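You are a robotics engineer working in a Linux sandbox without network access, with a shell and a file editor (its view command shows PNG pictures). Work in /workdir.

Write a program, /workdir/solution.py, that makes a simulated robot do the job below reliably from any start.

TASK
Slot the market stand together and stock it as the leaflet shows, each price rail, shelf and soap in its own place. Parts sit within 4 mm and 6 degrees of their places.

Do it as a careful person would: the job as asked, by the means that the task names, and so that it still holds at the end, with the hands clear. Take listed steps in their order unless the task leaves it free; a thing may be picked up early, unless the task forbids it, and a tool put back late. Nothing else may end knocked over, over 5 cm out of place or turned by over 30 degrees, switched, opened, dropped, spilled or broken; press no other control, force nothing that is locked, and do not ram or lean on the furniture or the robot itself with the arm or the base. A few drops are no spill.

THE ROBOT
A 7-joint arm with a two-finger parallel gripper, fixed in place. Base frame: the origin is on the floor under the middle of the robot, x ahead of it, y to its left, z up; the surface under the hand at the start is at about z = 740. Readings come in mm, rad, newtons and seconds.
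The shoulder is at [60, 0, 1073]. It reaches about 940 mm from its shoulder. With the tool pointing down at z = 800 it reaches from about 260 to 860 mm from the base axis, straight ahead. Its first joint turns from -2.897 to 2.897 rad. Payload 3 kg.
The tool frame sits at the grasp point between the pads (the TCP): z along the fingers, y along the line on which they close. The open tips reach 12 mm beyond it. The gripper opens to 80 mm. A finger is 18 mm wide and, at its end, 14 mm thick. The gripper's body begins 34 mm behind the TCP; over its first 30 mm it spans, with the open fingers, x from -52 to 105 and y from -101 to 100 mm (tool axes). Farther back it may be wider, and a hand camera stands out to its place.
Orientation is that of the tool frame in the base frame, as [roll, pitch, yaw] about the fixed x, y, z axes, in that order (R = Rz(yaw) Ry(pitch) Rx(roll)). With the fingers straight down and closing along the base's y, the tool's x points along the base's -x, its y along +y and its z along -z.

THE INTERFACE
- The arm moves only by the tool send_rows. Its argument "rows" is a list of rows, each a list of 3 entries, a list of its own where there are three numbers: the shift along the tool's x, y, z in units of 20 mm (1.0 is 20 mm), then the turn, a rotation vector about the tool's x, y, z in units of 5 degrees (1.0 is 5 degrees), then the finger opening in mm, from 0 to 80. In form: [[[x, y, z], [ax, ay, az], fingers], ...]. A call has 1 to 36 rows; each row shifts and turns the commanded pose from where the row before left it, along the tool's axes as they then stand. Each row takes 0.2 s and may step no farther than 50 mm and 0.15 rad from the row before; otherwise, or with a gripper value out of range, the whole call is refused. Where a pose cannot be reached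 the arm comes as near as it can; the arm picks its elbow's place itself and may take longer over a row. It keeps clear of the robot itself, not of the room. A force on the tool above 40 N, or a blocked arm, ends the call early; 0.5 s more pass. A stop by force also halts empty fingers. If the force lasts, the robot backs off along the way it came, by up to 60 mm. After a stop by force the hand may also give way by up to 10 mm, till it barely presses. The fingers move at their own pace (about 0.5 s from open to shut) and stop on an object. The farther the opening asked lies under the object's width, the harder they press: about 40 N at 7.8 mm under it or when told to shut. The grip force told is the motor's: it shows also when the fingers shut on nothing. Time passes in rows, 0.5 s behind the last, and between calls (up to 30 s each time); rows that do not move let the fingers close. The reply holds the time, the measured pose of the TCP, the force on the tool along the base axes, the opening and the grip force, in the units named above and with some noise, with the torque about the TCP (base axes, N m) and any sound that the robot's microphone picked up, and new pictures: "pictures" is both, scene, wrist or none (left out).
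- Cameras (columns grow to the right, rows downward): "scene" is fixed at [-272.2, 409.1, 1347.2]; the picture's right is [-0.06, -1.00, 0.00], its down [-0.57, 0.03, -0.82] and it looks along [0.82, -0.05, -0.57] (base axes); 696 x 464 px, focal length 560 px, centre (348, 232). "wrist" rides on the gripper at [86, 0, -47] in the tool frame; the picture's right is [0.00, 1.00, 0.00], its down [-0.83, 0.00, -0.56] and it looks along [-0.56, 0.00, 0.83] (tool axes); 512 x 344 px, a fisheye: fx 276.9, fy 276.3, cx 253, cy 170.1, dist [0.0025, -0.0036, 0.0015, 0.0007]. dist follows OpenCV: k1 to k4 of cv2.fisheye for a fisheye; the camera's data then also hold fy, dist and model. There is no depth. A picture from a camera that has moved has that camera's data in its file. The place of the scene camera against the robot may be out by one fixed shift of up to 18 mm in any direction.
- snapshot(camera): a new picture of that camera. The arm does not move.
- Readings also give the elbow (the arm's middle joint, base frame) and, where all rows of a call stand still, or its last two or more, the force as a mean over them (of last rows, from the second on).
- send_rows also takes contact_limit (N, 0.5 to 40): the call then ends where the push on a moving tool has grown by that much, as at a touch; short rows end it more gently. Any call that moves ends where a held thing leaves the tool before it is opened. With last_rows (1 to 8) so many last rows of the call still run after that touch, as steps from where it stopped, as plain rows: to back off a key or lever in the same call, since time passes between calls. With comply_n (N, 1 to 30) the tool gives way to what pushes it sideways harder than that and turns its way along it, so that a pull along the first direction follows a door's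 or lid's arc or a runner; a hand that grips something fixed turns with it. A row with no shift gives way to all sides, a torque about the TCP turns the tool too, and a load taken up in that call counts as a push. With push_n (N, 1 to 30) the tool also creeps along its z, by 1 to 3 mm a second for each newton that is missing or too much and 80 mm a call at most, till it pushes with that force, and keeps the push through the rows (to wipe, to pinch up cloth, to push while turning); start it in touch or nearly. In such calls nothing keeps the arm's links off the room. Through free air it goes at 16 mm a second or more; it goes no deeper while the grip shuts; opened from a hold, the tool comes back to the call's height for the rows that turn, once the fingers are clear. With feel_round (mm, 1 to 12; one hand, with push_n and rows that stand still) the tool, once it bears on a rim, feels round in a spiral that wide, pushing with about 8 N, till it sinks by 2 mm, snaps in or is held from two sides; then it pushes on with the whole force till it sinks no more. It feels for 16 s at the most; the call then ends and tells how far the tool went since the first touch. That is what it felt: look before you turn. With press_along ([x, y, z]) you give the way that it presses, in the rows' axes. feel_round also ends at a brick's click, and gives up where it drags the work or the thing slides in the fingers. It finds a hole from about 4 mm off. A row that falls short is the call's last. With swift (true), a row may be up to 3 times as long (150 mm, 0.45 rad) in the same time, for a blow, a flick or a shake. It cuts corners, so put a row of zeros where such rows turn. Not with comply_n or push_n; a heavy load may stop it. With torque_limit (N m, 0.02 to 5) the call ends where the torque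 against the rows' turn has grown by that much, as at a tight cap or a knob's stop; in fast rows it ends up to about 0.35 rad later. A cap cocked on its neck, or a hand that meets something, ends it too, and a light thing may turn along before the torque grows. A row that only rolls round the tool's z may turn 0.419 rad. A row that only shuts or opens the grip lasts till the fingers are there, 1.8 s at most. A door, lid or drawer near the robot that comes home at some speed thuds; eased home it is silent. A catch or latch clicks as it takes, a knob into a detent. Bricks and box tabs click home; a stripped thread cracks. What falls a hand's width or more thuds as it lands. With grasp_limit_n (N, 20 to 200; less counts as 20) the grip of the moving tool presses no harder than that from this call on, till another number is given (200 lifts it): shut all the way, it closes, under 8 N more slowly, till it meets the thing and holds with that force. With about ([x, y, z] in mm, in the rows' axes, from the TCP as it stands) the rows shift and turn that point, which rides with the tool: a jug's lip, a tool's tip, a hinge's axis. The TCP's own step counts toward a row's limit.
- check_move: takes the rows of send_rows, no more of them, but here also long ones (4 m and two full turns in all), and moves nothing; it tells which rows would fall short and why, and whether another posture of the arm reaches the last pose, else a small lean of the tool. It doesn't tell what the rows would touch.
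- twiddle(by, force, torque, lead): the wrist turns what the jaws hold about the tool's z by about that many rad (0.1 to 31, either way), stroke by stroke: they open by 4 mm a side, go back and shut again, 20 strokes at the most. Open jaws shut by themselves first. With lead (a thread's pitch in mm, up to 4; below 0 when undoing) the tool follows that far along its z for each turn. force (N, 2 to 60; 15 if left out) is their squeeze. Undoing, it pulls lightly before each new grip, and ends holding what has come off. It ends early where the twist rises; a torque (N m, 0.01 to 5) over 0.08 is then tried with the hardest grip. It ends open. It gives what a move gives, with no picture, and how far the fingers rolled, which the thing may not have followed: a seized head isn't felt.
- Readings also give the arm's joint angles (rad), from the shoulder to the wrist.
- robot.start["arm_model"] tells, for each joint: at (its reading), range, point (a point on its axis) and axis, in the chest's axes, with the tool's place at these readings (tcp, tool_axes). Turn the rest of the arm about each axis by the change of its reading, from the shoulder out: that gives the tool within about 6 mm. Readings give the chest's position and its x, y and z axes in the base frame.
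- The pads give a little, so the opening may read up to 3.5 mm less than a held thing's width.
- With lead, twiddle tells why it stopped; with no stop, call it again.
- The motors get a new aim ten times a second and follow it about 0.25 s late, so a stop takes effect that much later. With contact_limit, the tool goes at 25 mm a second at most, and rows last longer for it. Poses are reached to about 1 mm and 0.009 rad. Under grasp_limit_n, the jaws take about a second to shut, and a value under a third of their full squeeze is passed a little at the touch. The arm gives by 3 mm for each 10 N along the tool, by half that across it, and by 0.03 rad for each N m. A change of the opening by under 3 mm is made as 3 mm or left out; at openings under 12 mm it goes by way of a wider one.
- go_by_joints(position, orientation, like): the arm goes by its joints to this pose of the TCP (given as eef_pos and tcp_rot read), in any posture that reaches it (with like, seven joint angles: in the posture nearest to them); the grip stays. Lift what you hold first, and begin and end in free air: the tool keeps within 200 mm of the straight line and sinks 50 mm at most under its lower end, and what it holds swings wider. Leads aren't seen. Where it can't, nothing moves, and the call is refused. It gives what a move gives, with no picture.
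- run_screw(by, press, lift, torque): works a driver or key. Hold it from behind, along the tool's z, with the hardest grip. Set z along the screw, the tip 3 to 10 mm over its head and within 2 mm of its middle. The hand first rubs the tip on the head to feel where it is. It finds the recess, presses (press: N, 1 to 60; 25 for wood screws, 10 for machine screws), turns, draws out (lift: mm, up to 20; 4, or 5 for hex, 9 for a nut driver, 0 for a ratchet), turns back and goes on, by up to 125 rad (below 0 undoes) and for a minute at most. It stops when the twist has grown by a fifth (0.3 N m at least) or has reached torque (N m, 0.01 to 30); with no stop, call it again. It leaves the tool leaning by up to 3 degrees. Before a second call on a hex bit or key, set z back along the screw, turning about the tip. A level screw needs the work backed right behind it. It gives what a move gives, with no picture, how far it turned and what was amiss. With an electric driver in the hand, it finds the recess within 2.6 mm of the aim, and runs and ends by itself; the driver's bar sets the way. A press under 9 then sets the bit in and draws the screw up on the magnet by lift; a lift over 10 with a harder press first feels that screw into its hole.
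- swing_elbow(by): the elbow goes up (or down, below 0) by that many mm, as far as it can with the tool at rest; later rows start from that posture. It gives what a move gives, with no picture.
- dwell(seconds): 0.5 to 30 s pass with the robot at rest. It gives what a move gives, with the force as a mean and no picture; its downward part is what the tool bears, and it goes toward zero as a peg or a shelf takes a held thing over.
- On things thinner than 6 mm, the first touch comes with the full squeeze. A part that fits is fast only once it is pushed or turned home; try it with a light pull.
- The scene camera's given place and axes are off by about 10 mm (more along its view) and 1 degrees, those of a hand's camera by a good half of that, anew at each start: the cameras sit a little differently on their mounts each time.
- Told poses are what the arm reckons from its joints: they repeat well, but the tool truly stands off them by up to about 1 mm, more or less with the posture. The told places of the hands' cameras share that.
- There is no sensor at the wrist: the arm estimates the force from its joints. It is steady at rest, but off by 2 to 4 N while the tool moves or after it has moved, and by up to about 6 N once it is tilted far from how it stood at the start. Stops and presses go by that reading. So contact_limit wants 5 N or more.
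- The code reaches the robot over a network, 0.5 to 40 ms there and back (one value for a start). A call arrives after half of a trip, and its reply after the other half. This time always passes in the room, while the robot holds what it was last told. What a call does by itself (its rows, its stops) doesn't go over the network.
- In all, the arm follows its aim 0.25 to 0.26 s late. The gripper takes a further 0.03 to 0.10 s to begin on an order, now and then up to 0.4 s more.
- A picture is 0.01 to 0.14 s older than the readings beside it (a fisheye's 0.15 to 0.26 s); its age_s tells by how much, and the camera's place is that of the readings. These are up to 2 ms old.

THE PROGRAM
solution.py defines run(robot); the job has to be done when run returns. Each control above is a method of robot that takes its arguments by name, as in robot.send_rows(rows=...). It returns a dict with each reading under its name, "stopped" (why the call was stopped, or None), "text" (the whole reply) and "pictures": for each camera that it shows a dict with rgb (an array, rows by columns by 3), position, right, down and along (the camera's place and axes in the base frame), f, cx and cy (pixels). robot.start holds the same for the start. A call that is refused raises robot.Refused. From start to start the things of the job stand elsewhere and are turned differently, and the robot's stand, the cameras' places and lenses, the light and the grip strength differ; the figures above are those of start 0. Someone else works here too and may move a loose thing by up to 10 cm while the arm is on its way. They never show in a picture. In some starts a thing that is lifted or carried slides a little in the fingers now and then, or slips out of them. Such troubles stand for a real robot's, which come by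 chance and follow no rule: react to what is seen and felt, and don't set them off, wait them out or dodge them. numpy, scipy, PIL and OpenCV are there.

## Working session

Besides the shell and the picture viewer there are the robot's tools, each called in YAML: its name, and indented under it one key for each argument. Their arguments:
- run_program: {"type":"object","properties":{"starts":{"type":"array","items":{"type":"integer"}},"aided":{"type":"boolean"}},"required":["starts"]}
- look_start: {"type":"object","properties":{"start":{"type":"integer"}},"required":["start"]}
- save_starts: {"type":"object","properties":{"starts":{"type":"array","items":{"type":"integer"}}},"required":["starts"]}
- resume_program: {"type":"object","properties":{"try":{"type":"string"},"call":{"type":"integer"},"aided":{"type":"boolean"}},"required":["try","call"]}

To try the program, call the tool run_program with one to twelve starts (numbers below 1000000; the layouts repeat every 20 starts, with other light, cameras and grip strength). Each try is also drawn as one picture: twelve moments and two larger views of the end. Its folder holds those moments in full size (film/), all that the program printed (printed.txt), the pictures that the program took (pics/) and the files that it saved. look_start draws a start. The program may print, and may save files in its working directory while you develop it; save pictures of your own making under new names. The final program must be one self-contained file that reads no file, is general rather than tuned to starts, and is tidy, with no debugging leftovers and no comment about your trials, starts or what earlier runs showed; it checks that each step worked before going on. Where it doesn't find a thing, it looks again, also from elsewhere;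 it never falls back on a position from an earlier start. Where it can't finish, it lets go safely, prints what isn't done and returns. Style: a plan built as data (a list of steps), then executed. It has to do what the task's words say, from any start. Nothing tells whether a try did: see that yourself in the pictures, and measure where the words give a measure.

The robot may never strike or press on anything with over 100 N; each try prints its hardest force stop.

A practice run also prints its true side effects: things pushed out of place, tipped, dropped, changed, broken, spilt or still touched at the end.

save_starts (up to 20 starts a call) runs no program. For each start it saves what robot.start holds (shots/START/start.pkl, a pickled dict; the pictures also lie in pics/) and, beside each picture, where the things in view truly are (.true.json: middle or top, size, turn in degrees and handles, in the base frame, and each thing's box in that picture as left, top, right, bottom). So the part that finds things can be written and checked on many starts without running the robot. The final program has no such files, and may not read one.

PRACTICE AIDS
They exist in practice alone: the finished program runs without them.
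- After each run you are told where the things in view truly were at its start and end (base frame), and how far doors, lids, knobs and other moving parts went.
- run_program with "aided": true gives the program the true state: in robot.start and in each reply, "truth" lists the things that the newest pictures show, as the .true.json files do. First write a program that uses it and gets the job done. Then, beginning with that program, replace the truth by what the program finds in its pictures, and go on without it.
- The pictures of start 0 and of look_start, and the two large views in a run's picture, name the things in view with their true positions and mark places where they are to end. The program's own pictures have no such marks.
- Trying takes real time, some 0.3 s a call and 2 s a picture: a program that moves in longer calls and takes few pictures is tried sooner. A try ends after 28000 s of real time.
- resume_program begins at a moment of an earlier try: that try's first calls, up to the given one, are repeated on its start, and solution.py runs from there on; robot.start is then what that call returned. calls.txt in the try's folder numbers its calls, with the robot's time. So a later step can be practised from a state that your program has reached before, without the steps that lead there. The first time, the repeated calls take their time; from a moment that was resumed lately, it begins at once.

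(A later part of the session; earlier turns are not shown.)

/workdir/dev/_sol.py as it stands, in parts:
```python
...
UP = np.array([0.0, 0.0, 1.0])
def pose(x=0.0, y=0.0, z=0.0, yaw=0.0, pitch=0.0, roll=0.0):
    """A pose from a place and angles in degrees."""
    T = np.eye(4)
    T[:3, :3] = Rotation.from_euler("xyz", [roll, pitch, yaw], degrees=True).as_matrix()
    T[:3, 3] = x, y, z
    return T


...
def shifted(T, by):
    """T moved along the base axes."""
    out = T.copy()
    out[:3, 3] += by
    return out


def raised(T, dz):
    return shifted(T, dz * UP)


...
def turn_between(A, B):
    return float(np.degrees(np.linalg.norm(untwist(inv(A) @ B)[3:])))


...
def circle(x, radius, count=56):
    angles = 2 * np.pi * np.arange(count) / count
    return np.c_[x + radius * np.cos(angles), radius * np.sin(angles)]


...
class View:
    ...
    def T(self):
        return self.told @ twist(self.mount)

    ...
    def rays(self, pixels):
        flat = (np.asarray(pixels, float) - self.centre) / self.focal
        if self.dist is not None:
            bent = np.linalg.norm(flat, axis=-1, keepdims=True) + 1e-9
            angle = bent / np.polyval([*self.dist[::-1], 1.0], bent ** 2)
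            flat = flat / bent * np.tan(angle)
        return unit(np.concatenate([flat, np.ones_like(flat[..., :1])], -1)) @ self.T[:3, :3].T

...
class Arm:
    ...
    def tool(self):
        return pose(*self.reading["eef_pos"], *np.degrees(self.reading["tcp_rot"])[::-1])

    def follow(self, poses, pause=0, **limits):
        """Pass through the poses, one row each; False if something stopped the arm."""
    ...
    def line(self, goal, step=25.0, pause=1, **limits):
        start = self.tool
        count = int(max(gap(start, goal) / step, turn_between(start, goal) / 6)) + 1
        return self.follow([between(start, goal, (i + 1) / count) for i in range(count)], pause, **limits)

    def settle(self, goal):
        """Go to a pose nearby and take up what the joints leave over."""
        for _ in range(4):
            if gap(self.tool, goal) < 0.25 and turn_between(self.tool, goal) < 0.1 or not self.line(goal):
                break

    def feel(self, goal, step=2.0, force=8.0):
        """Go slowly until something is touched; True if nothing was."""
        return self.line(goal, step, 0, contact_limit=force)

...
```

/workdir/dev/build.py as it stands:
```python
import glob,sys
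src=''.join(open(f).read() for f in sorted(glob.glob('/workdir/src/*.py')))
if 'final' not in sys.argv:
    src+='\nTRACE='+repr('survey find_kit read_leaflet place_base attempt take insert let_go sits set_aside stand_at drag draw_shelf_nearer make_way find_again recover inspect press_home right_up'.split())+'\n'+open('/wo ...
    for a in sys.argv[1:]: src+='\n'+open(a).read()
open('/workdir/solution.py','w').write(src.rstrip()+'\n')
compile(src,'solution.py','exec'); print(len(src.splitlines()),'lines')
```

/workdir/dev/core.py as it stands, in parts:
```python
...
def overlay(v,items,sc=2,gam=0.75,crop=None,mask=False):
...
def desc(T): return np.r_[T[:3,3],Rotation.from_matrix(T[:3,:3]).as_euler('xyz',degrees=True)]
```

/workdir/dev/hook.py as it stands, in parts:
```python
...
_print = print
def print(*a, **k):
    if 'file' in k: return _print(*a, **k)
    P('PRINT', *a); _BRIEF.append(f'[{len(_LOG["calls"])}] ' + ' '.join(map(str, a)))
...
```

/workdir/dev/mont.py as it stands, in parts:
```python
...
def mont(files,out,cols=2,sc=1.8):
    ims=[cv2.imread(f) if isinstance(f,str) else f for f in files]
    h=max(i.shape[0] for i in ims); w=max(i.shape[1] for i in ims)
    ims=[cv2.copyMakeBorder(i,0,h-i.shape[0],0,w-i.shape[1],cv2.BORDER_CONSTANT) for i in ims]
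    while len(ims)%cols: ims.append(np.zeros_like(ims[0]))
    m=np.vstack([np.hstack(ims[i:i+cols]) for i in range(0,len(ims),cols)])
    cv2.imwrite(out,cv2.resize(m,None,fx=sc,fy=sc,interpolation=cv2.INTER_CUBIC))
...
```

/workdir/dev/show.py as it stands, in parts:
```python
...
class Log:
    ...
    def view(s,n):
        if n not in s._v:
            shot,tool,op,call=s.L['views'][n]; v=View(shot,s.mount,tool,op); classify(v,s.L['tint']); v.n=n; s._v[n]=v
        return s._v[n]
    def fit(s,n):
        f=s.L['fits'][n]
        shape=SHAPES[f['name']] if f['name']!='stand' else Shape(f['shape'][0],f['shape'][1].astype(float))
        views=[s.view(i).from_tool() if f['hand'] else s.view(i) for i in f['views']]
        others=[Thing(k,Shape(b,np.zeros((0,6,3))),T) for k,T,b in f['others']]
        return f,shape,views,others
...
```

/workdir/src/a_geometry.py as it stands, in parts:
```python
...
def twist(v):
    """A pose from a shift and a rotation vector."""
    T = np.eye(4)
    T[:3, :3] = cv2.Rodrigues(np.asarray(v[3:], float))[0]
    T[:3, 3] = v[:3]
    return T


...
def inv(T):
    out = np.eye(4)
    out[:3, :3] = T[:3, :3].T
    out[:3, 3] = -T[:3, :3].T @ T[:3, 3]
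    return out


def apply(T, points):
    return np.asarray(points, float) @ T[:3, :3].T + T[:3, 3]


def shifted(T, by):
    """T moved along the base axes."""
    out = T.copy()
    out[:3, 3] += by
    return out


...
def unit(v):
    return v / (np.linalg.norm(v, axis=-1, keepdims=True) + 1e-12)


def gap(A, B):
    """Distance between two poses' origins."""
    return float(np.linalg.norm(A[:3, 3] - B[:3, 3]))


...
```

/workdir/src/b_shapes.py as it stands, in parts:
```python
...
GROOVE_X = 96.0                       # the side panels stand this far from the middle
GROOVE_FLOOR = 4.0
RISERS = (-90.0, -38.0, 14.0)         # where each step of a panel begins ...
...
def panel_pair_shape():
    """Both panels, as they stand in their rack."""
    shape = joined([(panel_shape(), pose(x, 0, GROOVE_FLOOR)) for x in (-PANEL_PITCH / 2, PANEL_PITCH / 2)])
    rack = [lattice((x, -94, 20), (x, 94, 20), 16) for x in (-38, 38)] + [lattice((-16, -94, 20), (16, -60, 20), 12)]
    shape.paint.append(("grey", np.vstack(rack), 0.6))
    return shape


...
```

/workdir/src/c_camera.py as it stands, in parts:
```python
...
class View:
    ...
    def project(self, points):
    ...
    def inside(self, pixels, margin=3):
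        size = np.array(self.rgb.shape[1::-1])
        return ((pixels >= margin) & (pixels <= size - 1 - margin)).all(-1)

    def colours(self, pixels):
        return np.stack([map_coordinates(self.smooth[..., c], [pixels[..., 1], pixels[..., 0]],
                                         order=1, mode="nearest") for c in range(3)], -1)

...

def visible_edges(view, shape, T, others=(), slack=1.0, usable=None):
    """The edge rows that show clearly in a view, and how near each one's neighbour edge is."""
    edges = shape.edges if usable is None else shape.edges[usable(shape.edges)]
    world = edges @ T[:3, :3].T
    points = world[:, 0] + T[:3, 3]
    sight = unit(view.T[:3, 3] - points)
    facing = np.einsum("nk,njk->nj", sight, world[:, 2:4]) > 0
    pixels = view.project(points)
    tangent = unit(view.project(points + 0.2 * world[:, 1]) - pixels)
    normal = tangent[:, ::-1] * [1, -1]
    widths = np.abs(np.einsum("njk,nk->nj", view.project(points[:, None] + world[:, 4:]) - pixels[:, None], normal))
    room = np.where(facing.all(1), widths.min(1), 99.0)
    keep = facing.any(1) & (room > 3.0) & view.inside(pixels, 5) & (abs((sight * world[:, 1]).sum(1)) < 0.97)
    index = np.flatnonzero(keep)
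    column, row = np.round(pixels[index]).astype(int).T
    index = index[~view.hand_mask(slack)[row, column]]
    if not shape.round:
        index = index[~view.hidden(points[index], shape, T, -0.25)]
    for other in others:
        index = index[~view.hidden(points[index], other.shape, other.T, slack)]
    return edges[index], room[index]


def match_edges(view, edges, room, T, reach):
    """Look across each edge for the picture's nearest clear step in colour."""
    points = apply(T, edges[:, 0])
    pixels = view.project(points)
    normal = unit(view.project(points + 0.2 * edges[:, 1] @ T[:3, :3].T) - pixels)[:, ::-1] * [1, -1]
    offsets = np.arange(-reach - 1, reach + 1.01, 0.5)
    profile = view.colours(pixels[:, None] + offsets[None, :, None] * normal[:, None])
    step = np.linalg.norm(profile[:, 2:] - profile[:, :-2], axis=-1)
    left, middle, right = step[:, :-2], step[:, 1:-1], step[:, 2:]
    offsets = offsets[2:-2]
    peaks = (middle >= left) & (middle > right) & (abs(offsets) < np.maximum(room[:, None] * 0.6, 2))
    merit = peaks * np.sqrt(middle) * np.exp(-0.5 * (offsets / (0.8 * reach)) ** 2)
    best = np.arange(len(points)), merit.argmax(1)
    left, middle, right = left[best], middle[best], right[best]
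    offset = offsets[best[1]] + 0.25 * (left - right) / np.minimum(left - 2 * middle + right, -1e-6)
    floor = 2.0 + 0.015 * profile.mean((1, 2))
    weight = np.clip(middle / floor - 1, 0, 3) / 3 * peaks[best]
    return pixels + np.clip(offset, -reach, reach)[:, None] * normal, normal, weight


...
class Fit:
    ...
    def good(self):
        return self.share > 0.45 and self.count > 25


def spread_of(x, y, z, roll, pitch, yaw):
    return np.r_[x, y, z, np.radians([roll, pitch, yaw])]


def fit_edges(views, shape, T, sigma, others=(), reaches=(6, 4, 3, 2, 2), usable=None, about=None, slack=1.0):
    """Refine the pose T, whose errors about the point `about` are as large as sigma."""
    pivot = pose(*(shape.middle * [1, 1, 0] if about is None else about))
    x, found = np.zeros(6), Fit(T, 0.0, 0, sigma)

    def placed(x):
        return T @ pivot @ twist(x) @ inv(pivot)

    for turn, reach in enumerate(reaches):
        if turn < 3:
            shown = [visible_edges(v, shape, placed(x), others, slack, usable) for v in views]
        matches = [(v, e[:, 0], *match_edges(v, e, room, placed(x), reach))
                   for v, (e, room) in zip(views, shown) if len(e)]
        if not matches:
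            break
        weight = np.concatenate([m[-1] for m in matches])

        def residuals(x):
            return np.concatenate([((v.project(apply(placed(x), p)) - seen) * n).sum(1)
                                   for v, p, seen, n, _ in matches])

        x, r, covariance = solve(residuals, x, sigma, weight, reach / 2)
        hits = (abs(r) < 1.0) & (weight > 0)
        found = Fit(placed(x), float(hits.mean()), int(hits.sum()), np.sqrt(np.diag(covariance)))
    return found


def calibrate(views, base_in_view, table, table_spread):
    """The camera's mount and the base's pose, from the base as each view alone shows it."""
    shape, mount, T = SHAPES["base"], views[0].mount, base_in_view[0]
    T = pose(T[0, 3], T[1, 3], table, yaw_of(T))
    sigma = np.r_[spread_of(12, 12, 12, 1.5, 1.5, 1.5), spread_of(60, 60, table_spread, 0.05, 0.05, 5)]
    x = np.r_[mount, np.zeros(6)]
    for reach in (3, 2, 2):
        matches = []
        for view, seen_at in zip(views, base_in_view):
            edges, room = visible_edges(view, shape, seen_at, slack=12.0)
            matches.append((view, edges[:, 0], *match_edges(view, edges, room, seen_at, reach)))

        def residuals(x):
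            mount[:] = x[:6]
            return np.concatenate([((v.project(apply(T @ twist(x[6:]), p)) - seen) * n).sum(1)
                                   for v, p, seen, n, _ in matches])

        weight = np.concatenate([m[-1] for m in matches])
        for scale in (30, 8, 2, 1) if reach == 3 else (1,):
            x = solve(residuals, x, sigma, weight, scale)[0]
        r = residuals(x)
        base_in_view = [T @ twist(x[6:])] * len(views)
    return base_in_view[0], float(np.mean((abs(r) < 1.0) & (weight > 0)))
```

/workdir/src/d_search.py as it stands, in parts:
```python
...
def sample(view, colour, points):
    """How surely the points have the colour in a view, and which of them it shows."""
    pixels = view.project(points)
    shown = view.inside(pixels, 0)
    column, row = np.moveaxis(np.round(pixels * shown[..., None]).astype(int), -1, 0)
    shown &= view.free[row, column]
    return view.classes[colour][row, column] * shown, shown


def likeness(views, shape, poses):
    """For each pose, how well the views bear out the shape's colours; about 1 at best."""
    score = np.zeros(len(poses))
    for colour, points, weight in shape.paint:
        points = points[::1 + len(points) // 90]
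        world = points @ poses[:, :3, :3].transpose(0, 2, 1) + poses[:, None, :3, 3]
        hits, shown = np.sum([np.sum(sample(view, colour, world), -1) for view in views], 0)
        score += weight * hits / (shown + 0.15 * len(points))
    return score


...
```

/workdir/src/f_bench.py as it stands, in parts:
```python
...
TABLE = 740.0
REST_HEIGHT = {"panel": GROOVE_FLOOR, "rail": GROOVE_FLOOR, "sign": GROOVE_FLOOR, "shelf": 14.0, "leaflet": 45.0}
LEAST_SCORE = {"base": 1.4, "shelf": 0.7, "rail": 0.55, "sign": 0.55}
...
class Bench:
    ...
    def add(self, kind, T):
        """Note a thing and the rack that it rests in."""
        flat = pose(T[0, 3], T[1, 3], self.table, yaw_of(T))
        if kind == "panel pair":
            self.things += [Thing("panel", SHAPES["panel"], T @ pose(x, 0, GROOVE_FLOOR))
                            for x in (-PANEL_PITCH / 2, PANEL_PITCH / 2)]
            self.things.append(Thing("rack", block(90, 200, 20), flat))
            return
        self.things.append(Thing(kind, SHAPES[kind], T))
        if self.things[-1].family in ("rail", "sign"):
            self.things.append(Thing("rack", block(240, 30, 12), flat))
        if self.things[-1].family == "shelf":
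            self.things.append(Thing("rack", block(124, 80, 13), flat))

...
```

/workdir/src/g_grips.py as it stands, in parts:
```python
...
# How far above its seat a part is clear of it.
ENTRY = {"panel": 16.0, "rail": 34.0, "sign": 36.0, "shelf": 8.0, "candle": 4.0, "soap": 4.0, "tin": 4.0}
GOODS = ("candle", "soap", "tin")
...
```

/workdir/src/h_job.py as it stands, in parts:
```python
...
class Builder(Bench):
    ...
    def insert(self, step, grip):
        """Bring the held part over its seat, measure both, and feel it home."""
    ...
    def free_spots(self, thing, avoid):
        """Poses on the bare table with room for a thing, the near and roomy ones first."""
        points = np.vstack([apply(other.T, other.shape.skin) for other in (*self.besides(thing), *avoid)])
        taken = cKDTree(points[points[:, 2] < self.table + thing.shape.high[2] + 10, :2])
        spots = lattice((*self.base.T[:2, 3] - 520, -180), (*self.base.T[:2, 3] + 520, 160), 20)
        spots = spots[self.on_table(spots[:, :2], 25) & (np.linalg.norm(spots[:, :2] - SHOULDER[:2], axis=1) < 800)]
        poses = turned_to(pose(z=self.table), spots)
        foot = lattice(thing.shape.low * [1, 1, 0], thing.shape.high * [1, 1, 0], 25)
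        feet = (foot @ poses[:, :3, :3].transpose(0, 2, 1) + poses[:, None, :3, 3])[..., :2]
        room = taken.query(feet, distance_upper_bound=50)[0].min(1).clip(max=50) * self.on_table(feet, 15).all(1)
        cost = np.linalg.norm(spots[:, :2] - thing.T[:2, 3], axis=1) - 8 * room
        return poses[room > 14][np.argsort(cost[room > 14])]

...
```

```bash
cd /workdir && sed -i 's/^GROOVE_FLOOR = 4.0/GROOVE_FLOOR, RACK_FLOOR = 5.0, 4.0/; s/pose(x, 0, GROOVE_FLOOR)) for x in (-PANEL_PITCH/pose(x, 0, RACK_FLOOR)) for x in (-PANEL_PITCH/' src/b_shapes.py && sed -i 's/"panel": GROOVE_FLOOR, "rail": GROOVE_FLOOR, "sign": GROOVE_FLOOR/"panel": RACK_FLOOR, "rail": RACK_FLOOR, "sign": RACK_FLOOR/; s/T @ pose(x, 0, GROOVE_FLOOR))/T @ pose(x, 0, RACK_FLOOR))/' src/f_bench.py && sed -i 's/"panel": 16.0/"panel": 15.0/' src/g_grips.py && grep -n "_FLOOR" src/*.py | grep -v POCKET | cut -c1-170
cat > dev/x1.py <<'EOF'
def run(robot):
    arm=Arm(robot); arm.opening=0.0; seat=arm.tool; entry=15 if seat[2,3]>850 else 34
    S=pose(yaw=-45.9)[:3,:3]; down=(seat[:3,:3].T@-UP).tolist()
    def rel(): return (S.T@(arm.tool[:3,3]-seat[:3,3])).round(1), round(turn_between(arm.tool,seat),2)
    for mode,off in [('round',(0,1.3)),('comply',(0,1.3)),('round',(0,3)),('round',(2,0)),('comply',(1.5,0)),('round',(-2.5,-2)),('round',(0,0))]:
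        arm.line(raised(arm.tool,seat[2,3]+entry+6-arm.tool[2,3]),6.0)
        g=shifted(seat,S@np.r_[off,0]); arm.settle(raised(g,entry+3)); arm.feel(raised(g,-3.5),1.5)
        a=rel(); t0=arm.reading['time_s']
        if mode=='round':
            arm.follow([],3,push_n=12,feel_round=4,press_along=down)
        else:
            arm.line(raised(arm.tool,seat[2,3]-2-arm.tool[2,3]),1.0,comply_n=2,contact_limit=20)
        txt=arm.reading['text']; txt=' '.join(l for l in txt.splitlines() if not l.startswith(('time_s','eef','tcp','force:','torque','opening','finger','joint','elbow','chest')))
        _print(mode,off,a,'->',rel(),round(arm.reading['time_s']-t0,1),'s F',arm.reading['force'],txt[:260])
EOF
python dev/build.py dev/x1.py
```

```text
src/b_shapes.py:4:GROOVE_FLOOR, RACK_FLOOR = 5.0, 4.0
src/b_shapes.py:7:POST_Y, POST_TOP, POST_SLOT_Y, POST_SLOT_FLOOR = 66.0, 191.0, 78.0, 171.0
src/b_shapes.py:125:    floor = POST_SLOT_FLOOR
src/b_shapes.py:230:    shape = joined([(panel_shape(), pose(x, 0, RACK_FLOOR)) for x in (-PANEL_PITCH / 2, PANEL_PITCH / 2)])
src/f_bench.py:4:REST_HEIGHT = {"panel": RACK_FLOOR, "rail": RACK_FLOOR, "sign": RACK_FLOOR, "shelf": 14.0, "leaflet": 45.0}
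src/f_bench.py:178:            self.things += [Thing("panel", SHAPES["panel"], T @ pose(x, 0, RACK_FLOOR))
src/g_grips.py:20:    tiers = {ware: (name, pose(0, y, GROOVE_FLOOR + z))
src/g_grips.py:22:    plan = [Step("panel", f"{side} groove", pose(x, 0, GROOVE_FLOOR), ("base",))
src/g_grips.py:28:    plan += [Step("sign", "posts", pose(0, POST_SLOT_Y, GROOVE_FLOOR + POST_SLOT_FLOOR - SIGN_NOTCH), ("panel",))]
1565 lines
```

resume_program:
  try: "007_start5"
  call: 129

```text
start 5: the program ran to its end; ended at 252 s after 49 calls; force stops 0; side effects: ms side1 is still touched; picture: runs/008_start5/film.png
truly, at the start (base frame, mm): stand base middle [533.0, 413.0, 750.0], turned -46.0 degrees; stepped side panel middle [705.0, 282.0, 839.0], turned -47.0 degrees; stepped side panel middle [740.0, 244.0, 839.0], turned -47.0 degrees; price rail middle [611.0, 79.0, 761.0], turned -53.0 degrees; price rail middle [638.0, 99.0, 761.0], turned -53.0 degrees; price rail middle [585.0, 59.0, 761.0], turned -53.0 degrees; arched sign middle [664.0, 119.0, 784.0], turned -53.0 degrees; tin shelf middle [335.0, 615.0, 758.0], turned -44.0 degrees; soap shelf middle [390.0, 673.0, 758.0], turned -44.0 degrees; candle shelf middle [280.0, 557.0, 758.0], turned -44.0 degrees; balm tin middle [140.0, 558.0, 751.0], turned -47.0 degrees; guest soap middle [182.0, 525.0, 763.0], turned 138.0 degrees; balm tin middle [187.0, 424.0, 751.0], turned -25.0 degrees; guest soap middle [294.0, 453.0, 763.0], turned 163.0 degrees; balm tin middle [138.0, 473.0, 751.0], turned -26.0 degrees; guest soap middle [268.0, 360.0, 763.0], turned 3.0 degrees
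truly, at the end (base frame, mm): stand base middle [530.0, 413.0, 750.0], turned -45.0 degrees; stepped side panel middle [705.0, 282.0, 839.0], turned -47.0 degrees; stepped side panel middle [463.0, 482.0, 841.0], turned -45.0 degrees; price rail middle [638.0, 99.0, 761.0], turned -53.0 degrees; arched sign middle [664.0, 119.0, 784.0], turned -53.0 degrees; tin shelf middle [335.0, 615.0, 758.0], turned -44.0 degrees; soap shelf middle [390.0, 673.0, 758.0], turned -44.0 degrees; candle shelf middle [280.0, 557.0, 758.0], turned -44.0 degrees; balm tin middle [140.0, 558.0, 751.0], turned -47.0 degrees; guest soap middle [182.0, 525.0, 763.0], turned 138.0 degrees; balm tin middle [187.0, 424.0, 751.0], turned -25.0 degrees; guest soap middle [294.0, 453.0, 763.0], turned 163.0 degrees; balm tin middle [138.0, 473.0, 751.0], turned -26.0 degrees; guest soap middle [268.0, 360.0, 763.0], turned 3.0 degrees; votive candle middle [411.0, 222.0, 762.0], turned -137.0 degrees; shelf rest middle [335.0, 615.0, 747.0], turned -44.0 degrees
round (0, 1.3) (array([ 0.3,  0.6, 11.9]), 0.0) -> (array([-1.2,  0.9, -0.1]), 0.56) 3.1 s F [1.1, -1.7, 2.6] mean force: [0.62, -2.87, 5.49] the tool went since the first touch: [-0.7, 1.0, -12.3] stopped in row 3: it sank and bears again, or is held from two sides; the commanded pose is now the measured one
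comply (0, 1.3) (array([-0.4,  0.8,  0.2]), 0.23) -> (array([-0.4,  0.6,  0.1]), 0.2) 1.3 s F [-0.2, -0.3, 4.6] 
round (0, 3) (array([ 0. ,  2.6, 12.9]), 0.3) -> (array([-0.2,  0.9, -0.2]), 0.3) 3.1 s F [1.5, -0.8, 1.5] mean force: [-0.25, -2.26, 6.56] the tool went since the first touch: [-1.0, -0.7, -13.2] stopped in row 3: it sank and bears again, or is held from two sides; the commanded pose is now the measured one
round (2, 0) (array([ 2.2, -0.5, 14.9]), 0.11) -> (array([-0.9, -0.4, -0.7]), 0.37) 5.8 s F [2.3, -1.4, 1.2] mean force: [1.13, -2.01, 7.72] the tool went since the first touch: [-2.1, 2.7, -15.4] stopped in row 3: it sank and bears again, or is held from two sides; the commanded pose is now the measured one
comply (1.5, 0) (array([ 1. , -0.1, 14.4]), 0.46) -> (array([ 0.9, -0.6, 14.2]), 0.6) 3.5 s F [1.8, -1.2, 1.2] stopped in row 15: the force on the tool changed by as much as was asked; the commanded pose now lies on the row's line, as far along as the tool got
round (-2.5, -2) (array([-2.2, -2.7, 14.3]), 0.11) -> (array([-1.1, -1. ,  2.9]), 3.83) 4.9 s F [3.1, -1.2, 0.1] mean force: [1.46, -1.16, 6.28] the tool went since the first touch: [2.2, 0.1, -11.4] stopped in row 3: it sank and bears again, or is held from two sides; the commanded pose is now the measured one
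round (0, 0) (array([-1.1, -0.7, 14.1]), 0.33) -> (array([-1.5, -2.9, -0.9]), 0.85) 4.1 s F [0.9, 0.1, 0.7] mean force: [-0.31, -2.18, 5.94] the tool went since the first touch: [-2.6, -1.2, -14.4] stopped in row 3: it sank and bears again, or is held from two sides; the commanded pose is now the measured one
```

resume_program:
  try: "007_start5"
  call: 299

```text
start 5: the program ran to its end; ended at 481 s after 49 calls; force stops 0; side effects: ms rail yellow is still touched; picture: runs/009_start5/film.png
truly, at the start (base frame, mm): stand base middle [533.0, 413.0, 750.0], turned -46.0 degrees; stepped side panel middle [705.0, 282.0, 839.0], turned -47.0 degrees; stepped side panel middle [740.0, 244.0, 839.0], turned -47.0 degrees; price rail middle [611.0, 79.0, 761.0], turned -53.0 degrees; price rail middle [638.0, 99.0, 761.0], turned -53.0 degrees; price rail middle [585.0, 59.0, 761.0], turned -53.0 degrees; arched sign middle [664.0, 119.0, 784.0], turned -53.0 degrees; tin shelf middle [335.0, 615.0, 758.0], turned -44.0 degrees; soap shelf middle [390.0, 673.0, 758.0], turned -44.0 degrees; candle shelf middle [280.0, 557.0, 758.0], turned -44.0 degrees; balm tin middle [140.0, 558.0, 751.0], turned -47.0 degrees; guest soap middle [182.0, 525.0, 763.0], turned 138.0 degrees; balm tin middle [187.0, 424.0, 751.0], turned -25.0 degrees; guest soap middle [294.0, 453.0, 763.0], turned 163.0 degrees; balm tin middle [138.0, 473.0, 751.0], turned -26.0 degrees; guest soap middle [268.0, 360.0, 763.0], turned 3.0 degrees
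truly, at the end (base frame, mm): stand base middle [531.0, 410.0, 750.0], turned -46.0 degrees; stepped side panel middle [597.0, 341.0, 841.0], turned -46.0 degrees; stepped side panel middle [465.0, 479.0, 840.0], turned -46.0 degrees; price rail middle [472.0, 354.0, 779.0], turned -46.0 degrees; arched sign middle [833.0, 153.0, 780.0], turned -120.0 degrees; tin shelf middle [335.0, 615.0, 758.0], turned -44.0 degrees; soap shelf middle [390.0, 673.0, 758.0], turned -44.0 degrees; candle shelf middle [280.0, 557.0, 758.0], turned -44.0 degrees; balm tin middle [140.0, 558.0, 751.0], turned -47.0 degrees; guest soap middle [182.0, 525.0, 763.0], turned 138.0 degrees; balm tin middle [187.0, 424.0, 751.0], turned -25.0 degrees; guest soap middle [294.0, 453.0, 763.0], turned 163.0 degrees; balm tin middle [138.0, 473.0, 751.0], turned -26.0 degrees; guest soap middle [268.0, 360.0, 763.0], turned 3.0 degrees; votive candle middle [480.0, 253.0, 762.0], turned 1.0 degrees; votive candle middle [411.0, 222.0, 762.0], turned -137.0 degrees
round (0, 1.3) (array([-0.3,  0.8,  0. ]), 0.11) -> (array([-0.2,  0.6, -0.8]), 0.28) 16.9 s F [1.6, -0.2, 7.0] mean force: [1.1, -1.75, 8.94] the tool went since the first touch: [-0.1, -0.2, -0.6]
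comply (0, 1.3) (array([-0.1,  1.2, 15. ]), 0.32) -> (array([0.2, 0.2, 0.3]), 0.91) 4.4 s F [1.5, -2.5, 4.0] 
round (0, 3) (array([-0.1,  3.3, 16.3]), 0.26) -> (array([ 0.4,  0.7, -0.6]), 0.61) 4.6 s F [1.9, -2.4, 0.9] mean force: [0.64, -1.4, 7.26] the tool went since the first touch: [-1.6, -2.2, -17.2] stopped in row 3: it sank and bears again, or is held from two sides; the commanded pose is now the measured one
round (2, 0) (array([ 2.2,  0.8, 15.8]), 0.27) -> (array([ 0.4, -0.3, -0.6]), 0.43) 3.3 s F [1.5, -0.4, 1.2] mean force: [-0.65, -1.16, 7.51] the tool went since the first touch: [-1.4, -0.1, -15.2] stopped in row 3: it sank and bears again, or is held from two sides; the commanded pose is now the measured one
comply (1.5, 0) (array([ 1.1,  0.6, 14.7]), 0.17) -> (array([ 1.3,  0.6, -0.6]), 0.96) 4.1 s F [0.8, -0.7, 3.7] 
round (-2.5, -2) (array([-2. , -1.2, 16. ]), 0.24) -> (array([ 0.1, -2.3, -0.7]), 0.68) 5.0 s F [0.5, -1.1, -0.4] mean force: [0.35, -2.42, 7.53] the tool went since the first touch: [0.7, -2.4, -16.8] stopped in row 3: it sank and bears again, or is held from two sides; the commanded pose is now the measured one
round (0, 0) (array([ 0.5, -0.5, 16.1]), 0.18) -> (array([ 0.4, -4. , -0.5]), 0.51) 8.1 s F [1.5, -2.2, 2.6] mean force: [0.79, -1.46, 7.84] the tool went since the first touch: [-2.7, -2.3, -16.7] stopped in row 3: it sank and bears again, or is held from two sides; the commanded pose is now the measured one
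```

```bash
cd /workdir
python - <<'EOF'
import re
p='/workdir/src/c_camera.py'; s=open(p).read()
s=s.replace('''    def colours(self, pixels):''','''    def across(self, edges, T):
        """The pixels of the edge points of a thing at T, and the unit vectors across the edges there."""
        points = apply(T, edges[:, 0])
        pixels = self.project(points)
        tangent = unit(self.project(points + 0.2 * edges[:, 1] @ T[:3, :3].T) - pixels)
        return pixels, tangent[:, ::-1] * [1, -1]

    def colours(self, pixels):''')
s=s.replace('''    pixels = view.project(points)
    tangent = unit(view.project(points + 0.2 * world[:, 1]) - pixels)
    normal = tangent[:, ::-1] * [1, -1]
''','''    pixels, normal = view.across(edges, T)
''')
s=s.replace('''    points = apply(T, edges[:, 0])
    pixels = view.project(points)
    normal = unit(view.project(points + 0.2 * edges[:, 1] @ T[:3, :3].T) - pixels)[:, ::-1] * [1, -1]
''','''    pixels, normal = view.across(edges, T)
''')
s=s.replace("best = np.arange(len(points)), merit.argmax(1)","best = np.arange(len(edges)), merit.argmax(1)")
s=s.replace('''def visible_edges(view, shape, T, others=(), slack=1.0, usable=None):''','''def visible_edges(view, shape, T, others=(), slack=1.0):''')
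s=s.replace('''    edges = shape.edges if usable is None else shape.edges[usable(shape.edges)]
''','''    edges = shape.edges
''')
s=s.replace("reaches=(6, 4, 3, 2, 2), usable=None, about=None","reaches=(6, 4, 3, 2, 2), about=None").replace("others, slack, usable)","others, slack)")
s=s.replace('''        return self.share > 0.45 and self.count > 25
''','''        return self.share > 0.55 and self.count > 25

    @property
    def merit(self):
        """The edge points found, less those missed."""
        return self.count * (2 - 1 / max(self.share, 0.01))
''')
s=s.replace('''def calibrate(''','''def edge_strength(view, edges, T, poses):
    """For each of the poses near T, the sum of the picture's steps in colour across the edges."""
    edges = edges[::1 + len(edges) // 160]
    normal = view.across(edges, T)[1]
    pixels = view.project(apply_each(poses, edges[:, 0]))
    step = np.linalg.norm(view.colours(pixels + 2 * normal) - view.colours(pixels - 2 * normal), axis=-1)
    return np.where(view.inside(pixels), np.tanh(step / 12), 0.4).sum(-1)


def fit_widely(views, shape, T, sigma, span, others=(), about=None):
    """Like fit_edges, where the pose T may also be out by as much as `span`."""
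    pivot = pose(*(shape.middle * [1, 1, 0] if about is None else about))
    best, random = fit_edges(views, shape, T, sigma, others, about=about), np.random.default_rng(0)
    for _ in range(3):
        steps = random.uniform(-1, 1, (2000, 6)) * (random.random((2000, 6)) < 0.6) * (span > 0)
        start = best.T if best.share > 0.4 else T
        poses = start @ pivot @ twist(steps * span) @ inv(pivot)
        scores = sum(edge_strength(view, visible_edges(view, shape, start, others)[0], start, poses) for view in views)
        fits, tried = [], np.zeros(6)
        for _ in range(4):
            scores[abs(steps - tried).max(1) < 0.2] = -1
            tried = steps[scores.argmax()]
            fits.append(fit_edges(views, shape, poses[scores.argmax()], sigma, others, about=about))
        better = max(fits, key=lambda fit: fit.merit)
        if better.merit > best.merit + 5:
            best = better
        elif best.good:
            break
    return best


def calibrate(''')
s=s.replace("about=None, slack=1.0):","about=None, slack=1.0):")
open(p,'w').write(s)
p='/workdir/src/a_geometry.py'; s=open(p).read()
s=s.replace('''    """A pose from a shift and a rotation vector."""
    T = np.eye(4)
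    T[:3, :3] = cv2.Rodrigues(np.asarray(v[3:], float))[0]
    T[:3, 3] = v[:3]
    return T
''','''    """A pose from a shift and a rotation vector; of several rows, one pose each."""
    T = np.zeros((*v.shape[:-1], 4, 4))
    T[..., :3, :3] = cv2.Rodrigues(v[3:])[0] if v.ndim == 1 else Rotation.from_rotvec(v[:, 3:]).as_matrix()
    T[..., :3, 3], T[..., 3, 3] = v[..., :3], 1.0
    return T
''')
s=s.replace('''def shifted(''','''def apply_each(poses, points):
    return points @ poses[:, :3, :3].transpose(0, 2, 1) + poses[:, None, :3, 3]


def shifted(''')
open(p,'w').write(s)
p='/workdir/src/d_search.py'; s=open(p).read()
s=s.replace("world = points @ poses[:, :3, :3].transpose(0, 2, 1) + poses[:, None, :3, 3]","world = apply_each(poses, points)")
open(p,'w').write(s)
p='/workdir/src/h_job.py'; s=open(p).read()
s=s.replace("(foot @ poses[:, :3, :3].transpose(0, 2, 1) + poses[:, None, :3, 3])[..., :2]","apply_each(poses, foot)[..., :2]")
open(p,'w').write(s)
EOF
cat > dev/t19.py <<'EOF'
import sys,time; sys.path.insert(0,'/workdir/dev')
from show import *
G=Log('007'); R=np.random.default_rng(1)
for fi in (21,42,43,44,77,78,79,80,81,82,90,96,97,98,100):
    f,shape,views,others=G.fit(fi); about=f['k'].get('about')
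    if f['hand']: span=np.where(f['sigma'][:3]>1,14,0); span=np.r_[span,np.radians(np.where(f['sigma'][3:]>0.02,10,0))]
    else: span=spread_of(15,15,0,0,0,4)
    t=time.time(); ref=fit_widely(views,shape,f['T0'],f['sigma'],span,others,about); t=time.time()-t
    piv=pose(*(shape.middle*[1,1,0] if about is None else about)); errs=[]
    for k in range(6):
        T=ref.T@piv@twist(R.uniform(-.8,.8,6)*span)@inv(piv)
        r=fit_widely(views,shape,T,f['sigma'],span,others,about); errs.append(f'{gap(r.T@piv,ref.T@piv):.1f}/{turn_between(r.T,ref.T):.1f}({r.share:.2f})')
    print(fi,f['name'],'H'*f['hand'],f'{ref.share:.2f}',desc(inv(piv)@inv(f['T0'])@ref.T@piv).round(1),f'{t:.1f}s',*errs)
EOF
python dev/t19.py
```

```text
21 panel  0.91 [-0.4  0.1  0.4  0.1  0.  -0.1] 0.2s 0.3/0.1(0.91) 0.3/0.0(0.91) 0.3/0.0(0.91) 0.3/0.0(0.91) 0.3/0.0(0.91) 0.3/0.2(0.91)
42 panel  0.90 [-0.6 -1.5 -0.1 -0.3  0.1  0. ] 0.3s 0.2/0.1(0.89) 2.9/0.3(0.85) 0.3/0.1(0.89) 0.2/0.1(0.89) 0.3/0.1(0.89) 0.2/0.1(0.89)
43 panel  0.88 [-0.   0.5  0.4  0.1  0.1  0. ] 0.2s 0.1/0.0(0.88) 0.1/0.0(0.88) 0.1/0.0(0.88) 0.1/0.0(0.88) 0.1/0.0(0.88) 0.1/0.0(0.88)
44 panel H 0.87 [-0.1  0.5  1.1 -0.8  0.  -0.2] 0.4s 3.0/4.2(0.87) 3.0/4.1(0.86) 0.0/0.0(0.87) 2.9/4.0(0.87) 0.1/0.2(0.86) 0.0/0.1(0.87)
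77 sign  1.00 [-0.6 -0.3  0.1 -0.1  0.  -0.1] 0.1s 0.1/0.1(1.00) 0.2/0.2(1.00) 0.1/0.1(1.00) 0.2/0.0(1.00) 0.2/0.1(1.00) 0.2/0.1(1.00)
78 sign  0.98 [ 1.6 -0.3 -0.1  0.2 -0.1 -0. ] 0.3s 0.0/0.0(0.98) 0.1/0.1(0.97) 0.0/0.0(0.98) 0.1/0.1(0.97) 4.9/0.2(0.98) 5.8/0.2(0.97)
79 sign H 0.95 [-0.5 -0.2 -0.2 -0.1 -0.1  0.1] 0.1s 0.7/0.8(0.96) 5.2/1.1(0.94) 4.9/1.2(0.94) 5.2/1.6(0.94) 6.1/1.3(0.93) 0.5/0.6(0.95)
80 tin rail  1.00 [ 0.4 -0.6 -0.  -0.1 -0.1 -0.2] 0.1s 0.0/0.1(1.00) 0.1/0.1(1.00) 3.2/0.2(0.99) 0.1/0.1(1.00) 0.0/0.1(1.00) 3.2/0.2(0.99)
81 tin rail  1.00 [-0.5  0.1 -0.2  0.2  0.   0. ] 0.1s 4.8/0.1(0.98) 0.2/0.2(1.00) 0.3/0.2(0.99) 10.8/0.1(0.94) 0.2/0.2(1.00) 0.2/0.2(1.00)
82 tin rail H 0.93 [ 0.4 -0.5 -0.2 -0.2  0.4 -0.1] 0.1s 0.3/0.1(0.92) 4.0/1.0(1.00) 0.9/0.3(0.94) 0.1/0.0(0.93) 1.9/0.6(0.91) 0.2/0.1(0.92)
90 soap rail H 0.94 [-0.5 -0.4 -0.9  0.   0.2 -0.1] 0.1s 2.5/0.7(1.00) 0.1/0.1(0.96) 1.8/0.5(1.00) 2.4/0.7(0.95) 1.0/0.3(1.00) 1.1/0.4(0.95)
96 candle rail  1.00 [10.1 -0.3 -0.   0.2  0.1 -0.2] 0.3s 0.1/0.1(1.00) 6.4/0.0(0.89) 0.1/0.1(1.00) 1.6/0.2(1.00) 1.6/0.2(1.00) 0.1/0.2(1.00)
97 candle rail  1.00 [ 9.7  0.2  0.  -0.  -0.1  0. ] 0.2s 0.0/0.0(1.00) 1.3/0.1(0.99) 10.5/0.1(0.86) 0.1/0.1(1.00) 1.3/0.1(0.99) 10.5/0.1(0.86)
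98 candle rail H 0.91 [ 6.6 -0.5 -3.3 -0.1 -4.6 -0.2] 0.2s 1.0/0.4(0.90) 1.2/0.5(0.91) 1.5/0.6(0.91) 1.0/0.4(0.90) 0.7/0.3(0.91) 0.5/0.3(0.91)
100 candle rail H 0.88 [ 7.   0.2 -2.4  0.  -3.1  0. ] 0.2s 0.5/0.2(0.90) 0.2/0.1(0.89) 0.2/0.1(0.88) 0.6/0.2(0.90) 0.6/0.3(0.90) 0.6/0.1(0.88)
```

```bash
cd /workdir && cat > /tmp/a.py <<'EOF'
import sys,time; sys.path.insert(0,'/workdir/dev')
from show import *
G=Log('007'); ims=[]
for fi in (82,98,79,44):
    f,shape,views,others=G.fit(fi); about=f['k'].get('about')
    span=np.where(f['sigma'][:3]>1,14,0); span=np.r_[span,np.radians(np.where(f['sigma'][3:]>0.02,10,0))]
    ref=fit_widely(views,shape,f['T0'],f['sigma'],span,others,about)
    ims.append(overlay(views[0],[(shape,ref.T,others)],sc=3,crop=(170,0,320,344)))
mont(ims,'/workdir/v/show.png',4,1)
EOF
python /tmp/a.py
```

```text
(no output)
```

View /workdir/v/show.png

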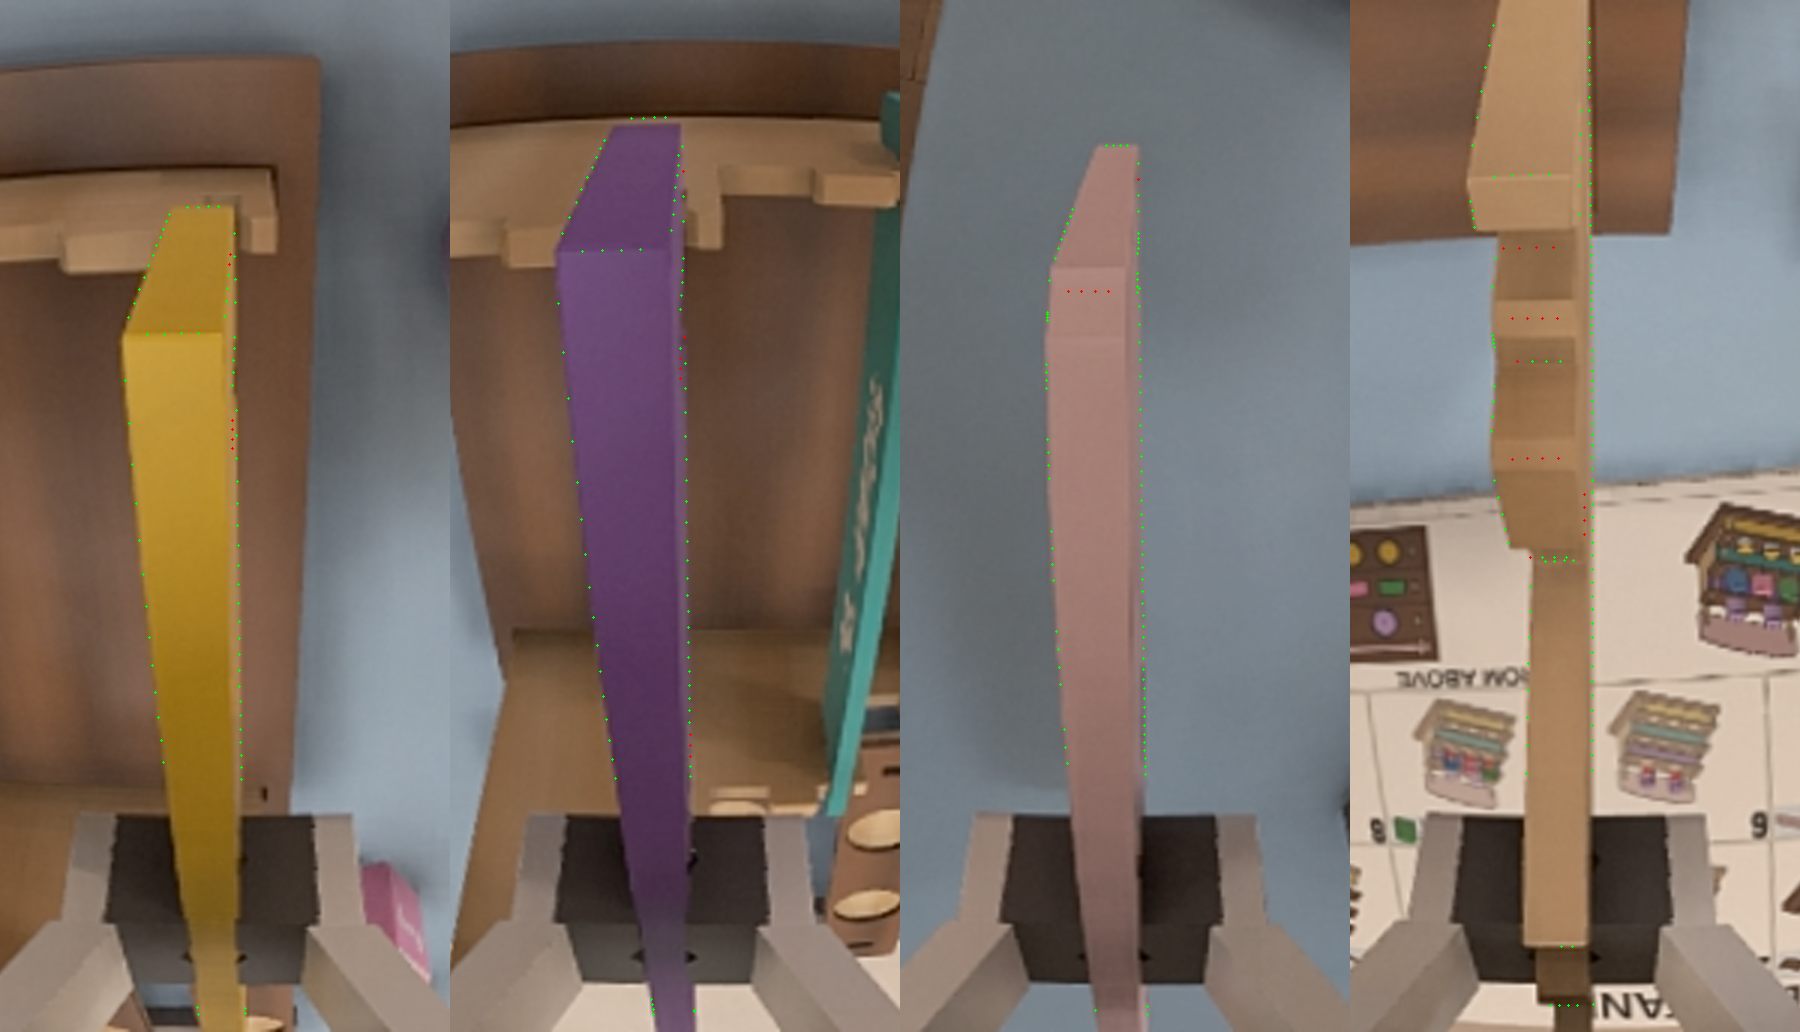

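```bash
cd /workdir && cat > /tmp/a.py <<'EOF'
import sys,time; sys.path.insert(0,'/workdir/dev')
from show import *
G=Log('007'); ims=[]
T0=G.L['fits'][78]['T']; T1=[T for k,T,s in G.L['things'] if k=='sign'][0]
c=[]
for n in range(len(G.L['views'])):
    v=G.view(n); T=T0 if n<31 else T1
    if n in(31,32,33): continue
    pts=apply(T,[(-112,0,60),(112,0,60),(0,0,80),(0,0,0)]); px=v.project(pts)
    if v.inside(px[:3]).all() and (apply(inv(v.T),pts)[:,2]>0).all():
        c.append((np.linalg.norm(px[2]-px[3])*np.linalg.norm(px[0]-px[1]),n,T))
c.sort(key=lambda x:-x[0]); print([(int(a),n) for a,n,_ in c[:8]])
for _,n,T in c[:4]:
    v=G.view(n); side=np.sign(apply(inv(T),v.T[:3,3])[1])*3
    xs,zs=np.meshgrid(np.arange(-125,125,.25),np.arange(95,-5,-.25))
    px=v.project(apply(T,np.stack([xs,0*xs+side,zs],-1))).astype(np.float32)
    im=cv2.remap(v.rgb,px[...,0],px[...,1],cv2.INTER_CUBIC)[...,::-1].copy()
    im=(255*(im/255.)**.75).astype(np.uint8)
    for x in np.arange(-112,113,8):
        z=80-20*(1-np.sqrt(1-(x/112)**2)); cv2.circle(im,(int((x+125)*4),int((95-z)*4)),1,(0,255,0),-1)
    for z in (0,20,40,50,60,70,80): cv2.line(im,(0,(95-z)*4),(30,(95-z)*4),(0,0,255),1)
    ims.append(im)
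mont(ims,'/workdir/v/show.png',2,1)
EOF
python /tmp/a.py
```

```text
[(3505, 22), (3152, 2), (2937, 8), (2903, 1), (2882, 12), (2840, 10)]
```

View /workdir/v/show.png

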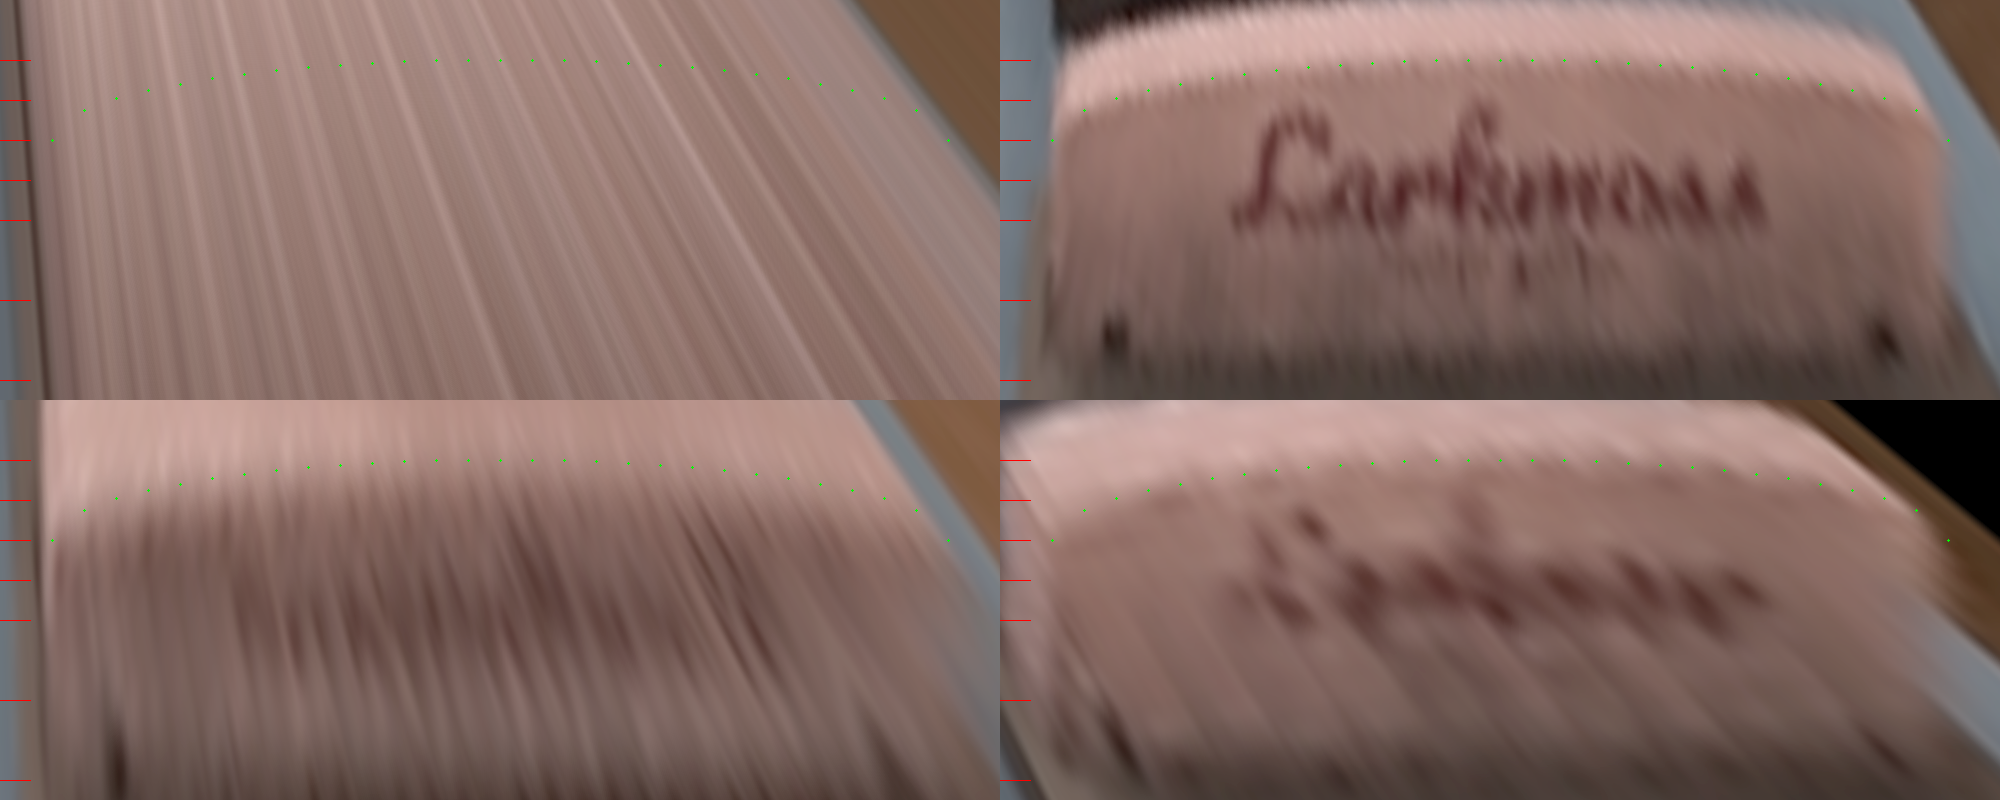

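```bash
cd /workdir && cat > /tmp/a.py <<'EOF'
import sys,time; sys.path.insert(0,'/workdir/dev')
from show import *
G=Log('007')
f,shape,views,others=G.fit(79); v=views[0]; T=f['T']
eye=apply(inv(T),v.T[:3,3]); print('eye',eye, desc(f['T0']),desc(T))
g=v.smooth.mean(-1); col=[int(232+ (y-60)*0.03) for y in range(344)]
prof=np.array([g[y,col[y]-3:col[y]+4].mean() for y in range(344)]); d=np.diff(prof)
print([(y,round(float(d[y]),1)) for y in range(45,280) if abs(d[y])>0.7 and abs(d[y])>=abs(d[y-1]) and abs(d[y])>abs(d[y+1])])
for name,(x,y) in dict(bottom=(242,48.3),c1=(233,89),c2=(232,113),c3=(234,170)).items():
    r=T[:3,:3].T@v.rays(np.array([x,y])); s=np.sign(eye[0])
    print(name,[(X,round(float(eye[2]+r[2]*(s*X-eye[0])/r[0]),1)) for X in (112,110,108,106,104,100,97,93)])
for N in (10,12,14,16):
    a=np.arange(1,4)*np.pi/N; print(N,112*np.cos(a),np.sin(a))
EOF
python /tmp/a.py
```

```text
eye [131.29  -4.5  121.37] [-36.83   0.    71.14 180.     0.    -0.  ] [-37.19   0.34  71.42 179.94   0.09  -0.06]
[(53, 1.7), (55, 1.9), (59, 5.0), (61, 1.4), (64, 0.8), (85, -0.8), (88, 7.5), (93, -1.1), (109, -0.7), (111, 2.6), (114, -1.4), (118, -1.0), (224, -1.1), (241, -0.8), (257, -0.9), (264, -0.8), (277, -1.0)]
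bottom [(112, 0.7), (110, -11.8), (108, -24.3), (106, -36.8), (104, -49.3), (100, -74.4), (97, -93.1), (93, -118.1)]
c1 [(112, 60.2), (110, 53.8), (108, 47.5), (106, 41.1), (104, 34.8), (100, 22.1), (97, 12.6), (93, -0.1)]
c2 [(112, 74.7), (110, 69.9), (108, 65.1), (106, 60.2), (104, 55.4), (100, 45.7), (97, 38.5), (93, 28.8)]
c3 [(112, 93.1), (110, 90.2), (108, 87.2), (106, 84.3), (104, 81.4), (100, 75.5), (97, 71.1), (93, 65.3)]
10 [106.52  90.61  65.83] [0.31 0.59 0.81]
12 [108.18  96.99  79.2 ] [0.26 0.5  0.71]
14 [109.19 100.91  87.57] [0.22 0.43 0.62]
16 [109.85 103.47  93.12] [0.2  0.38 0.56]
```

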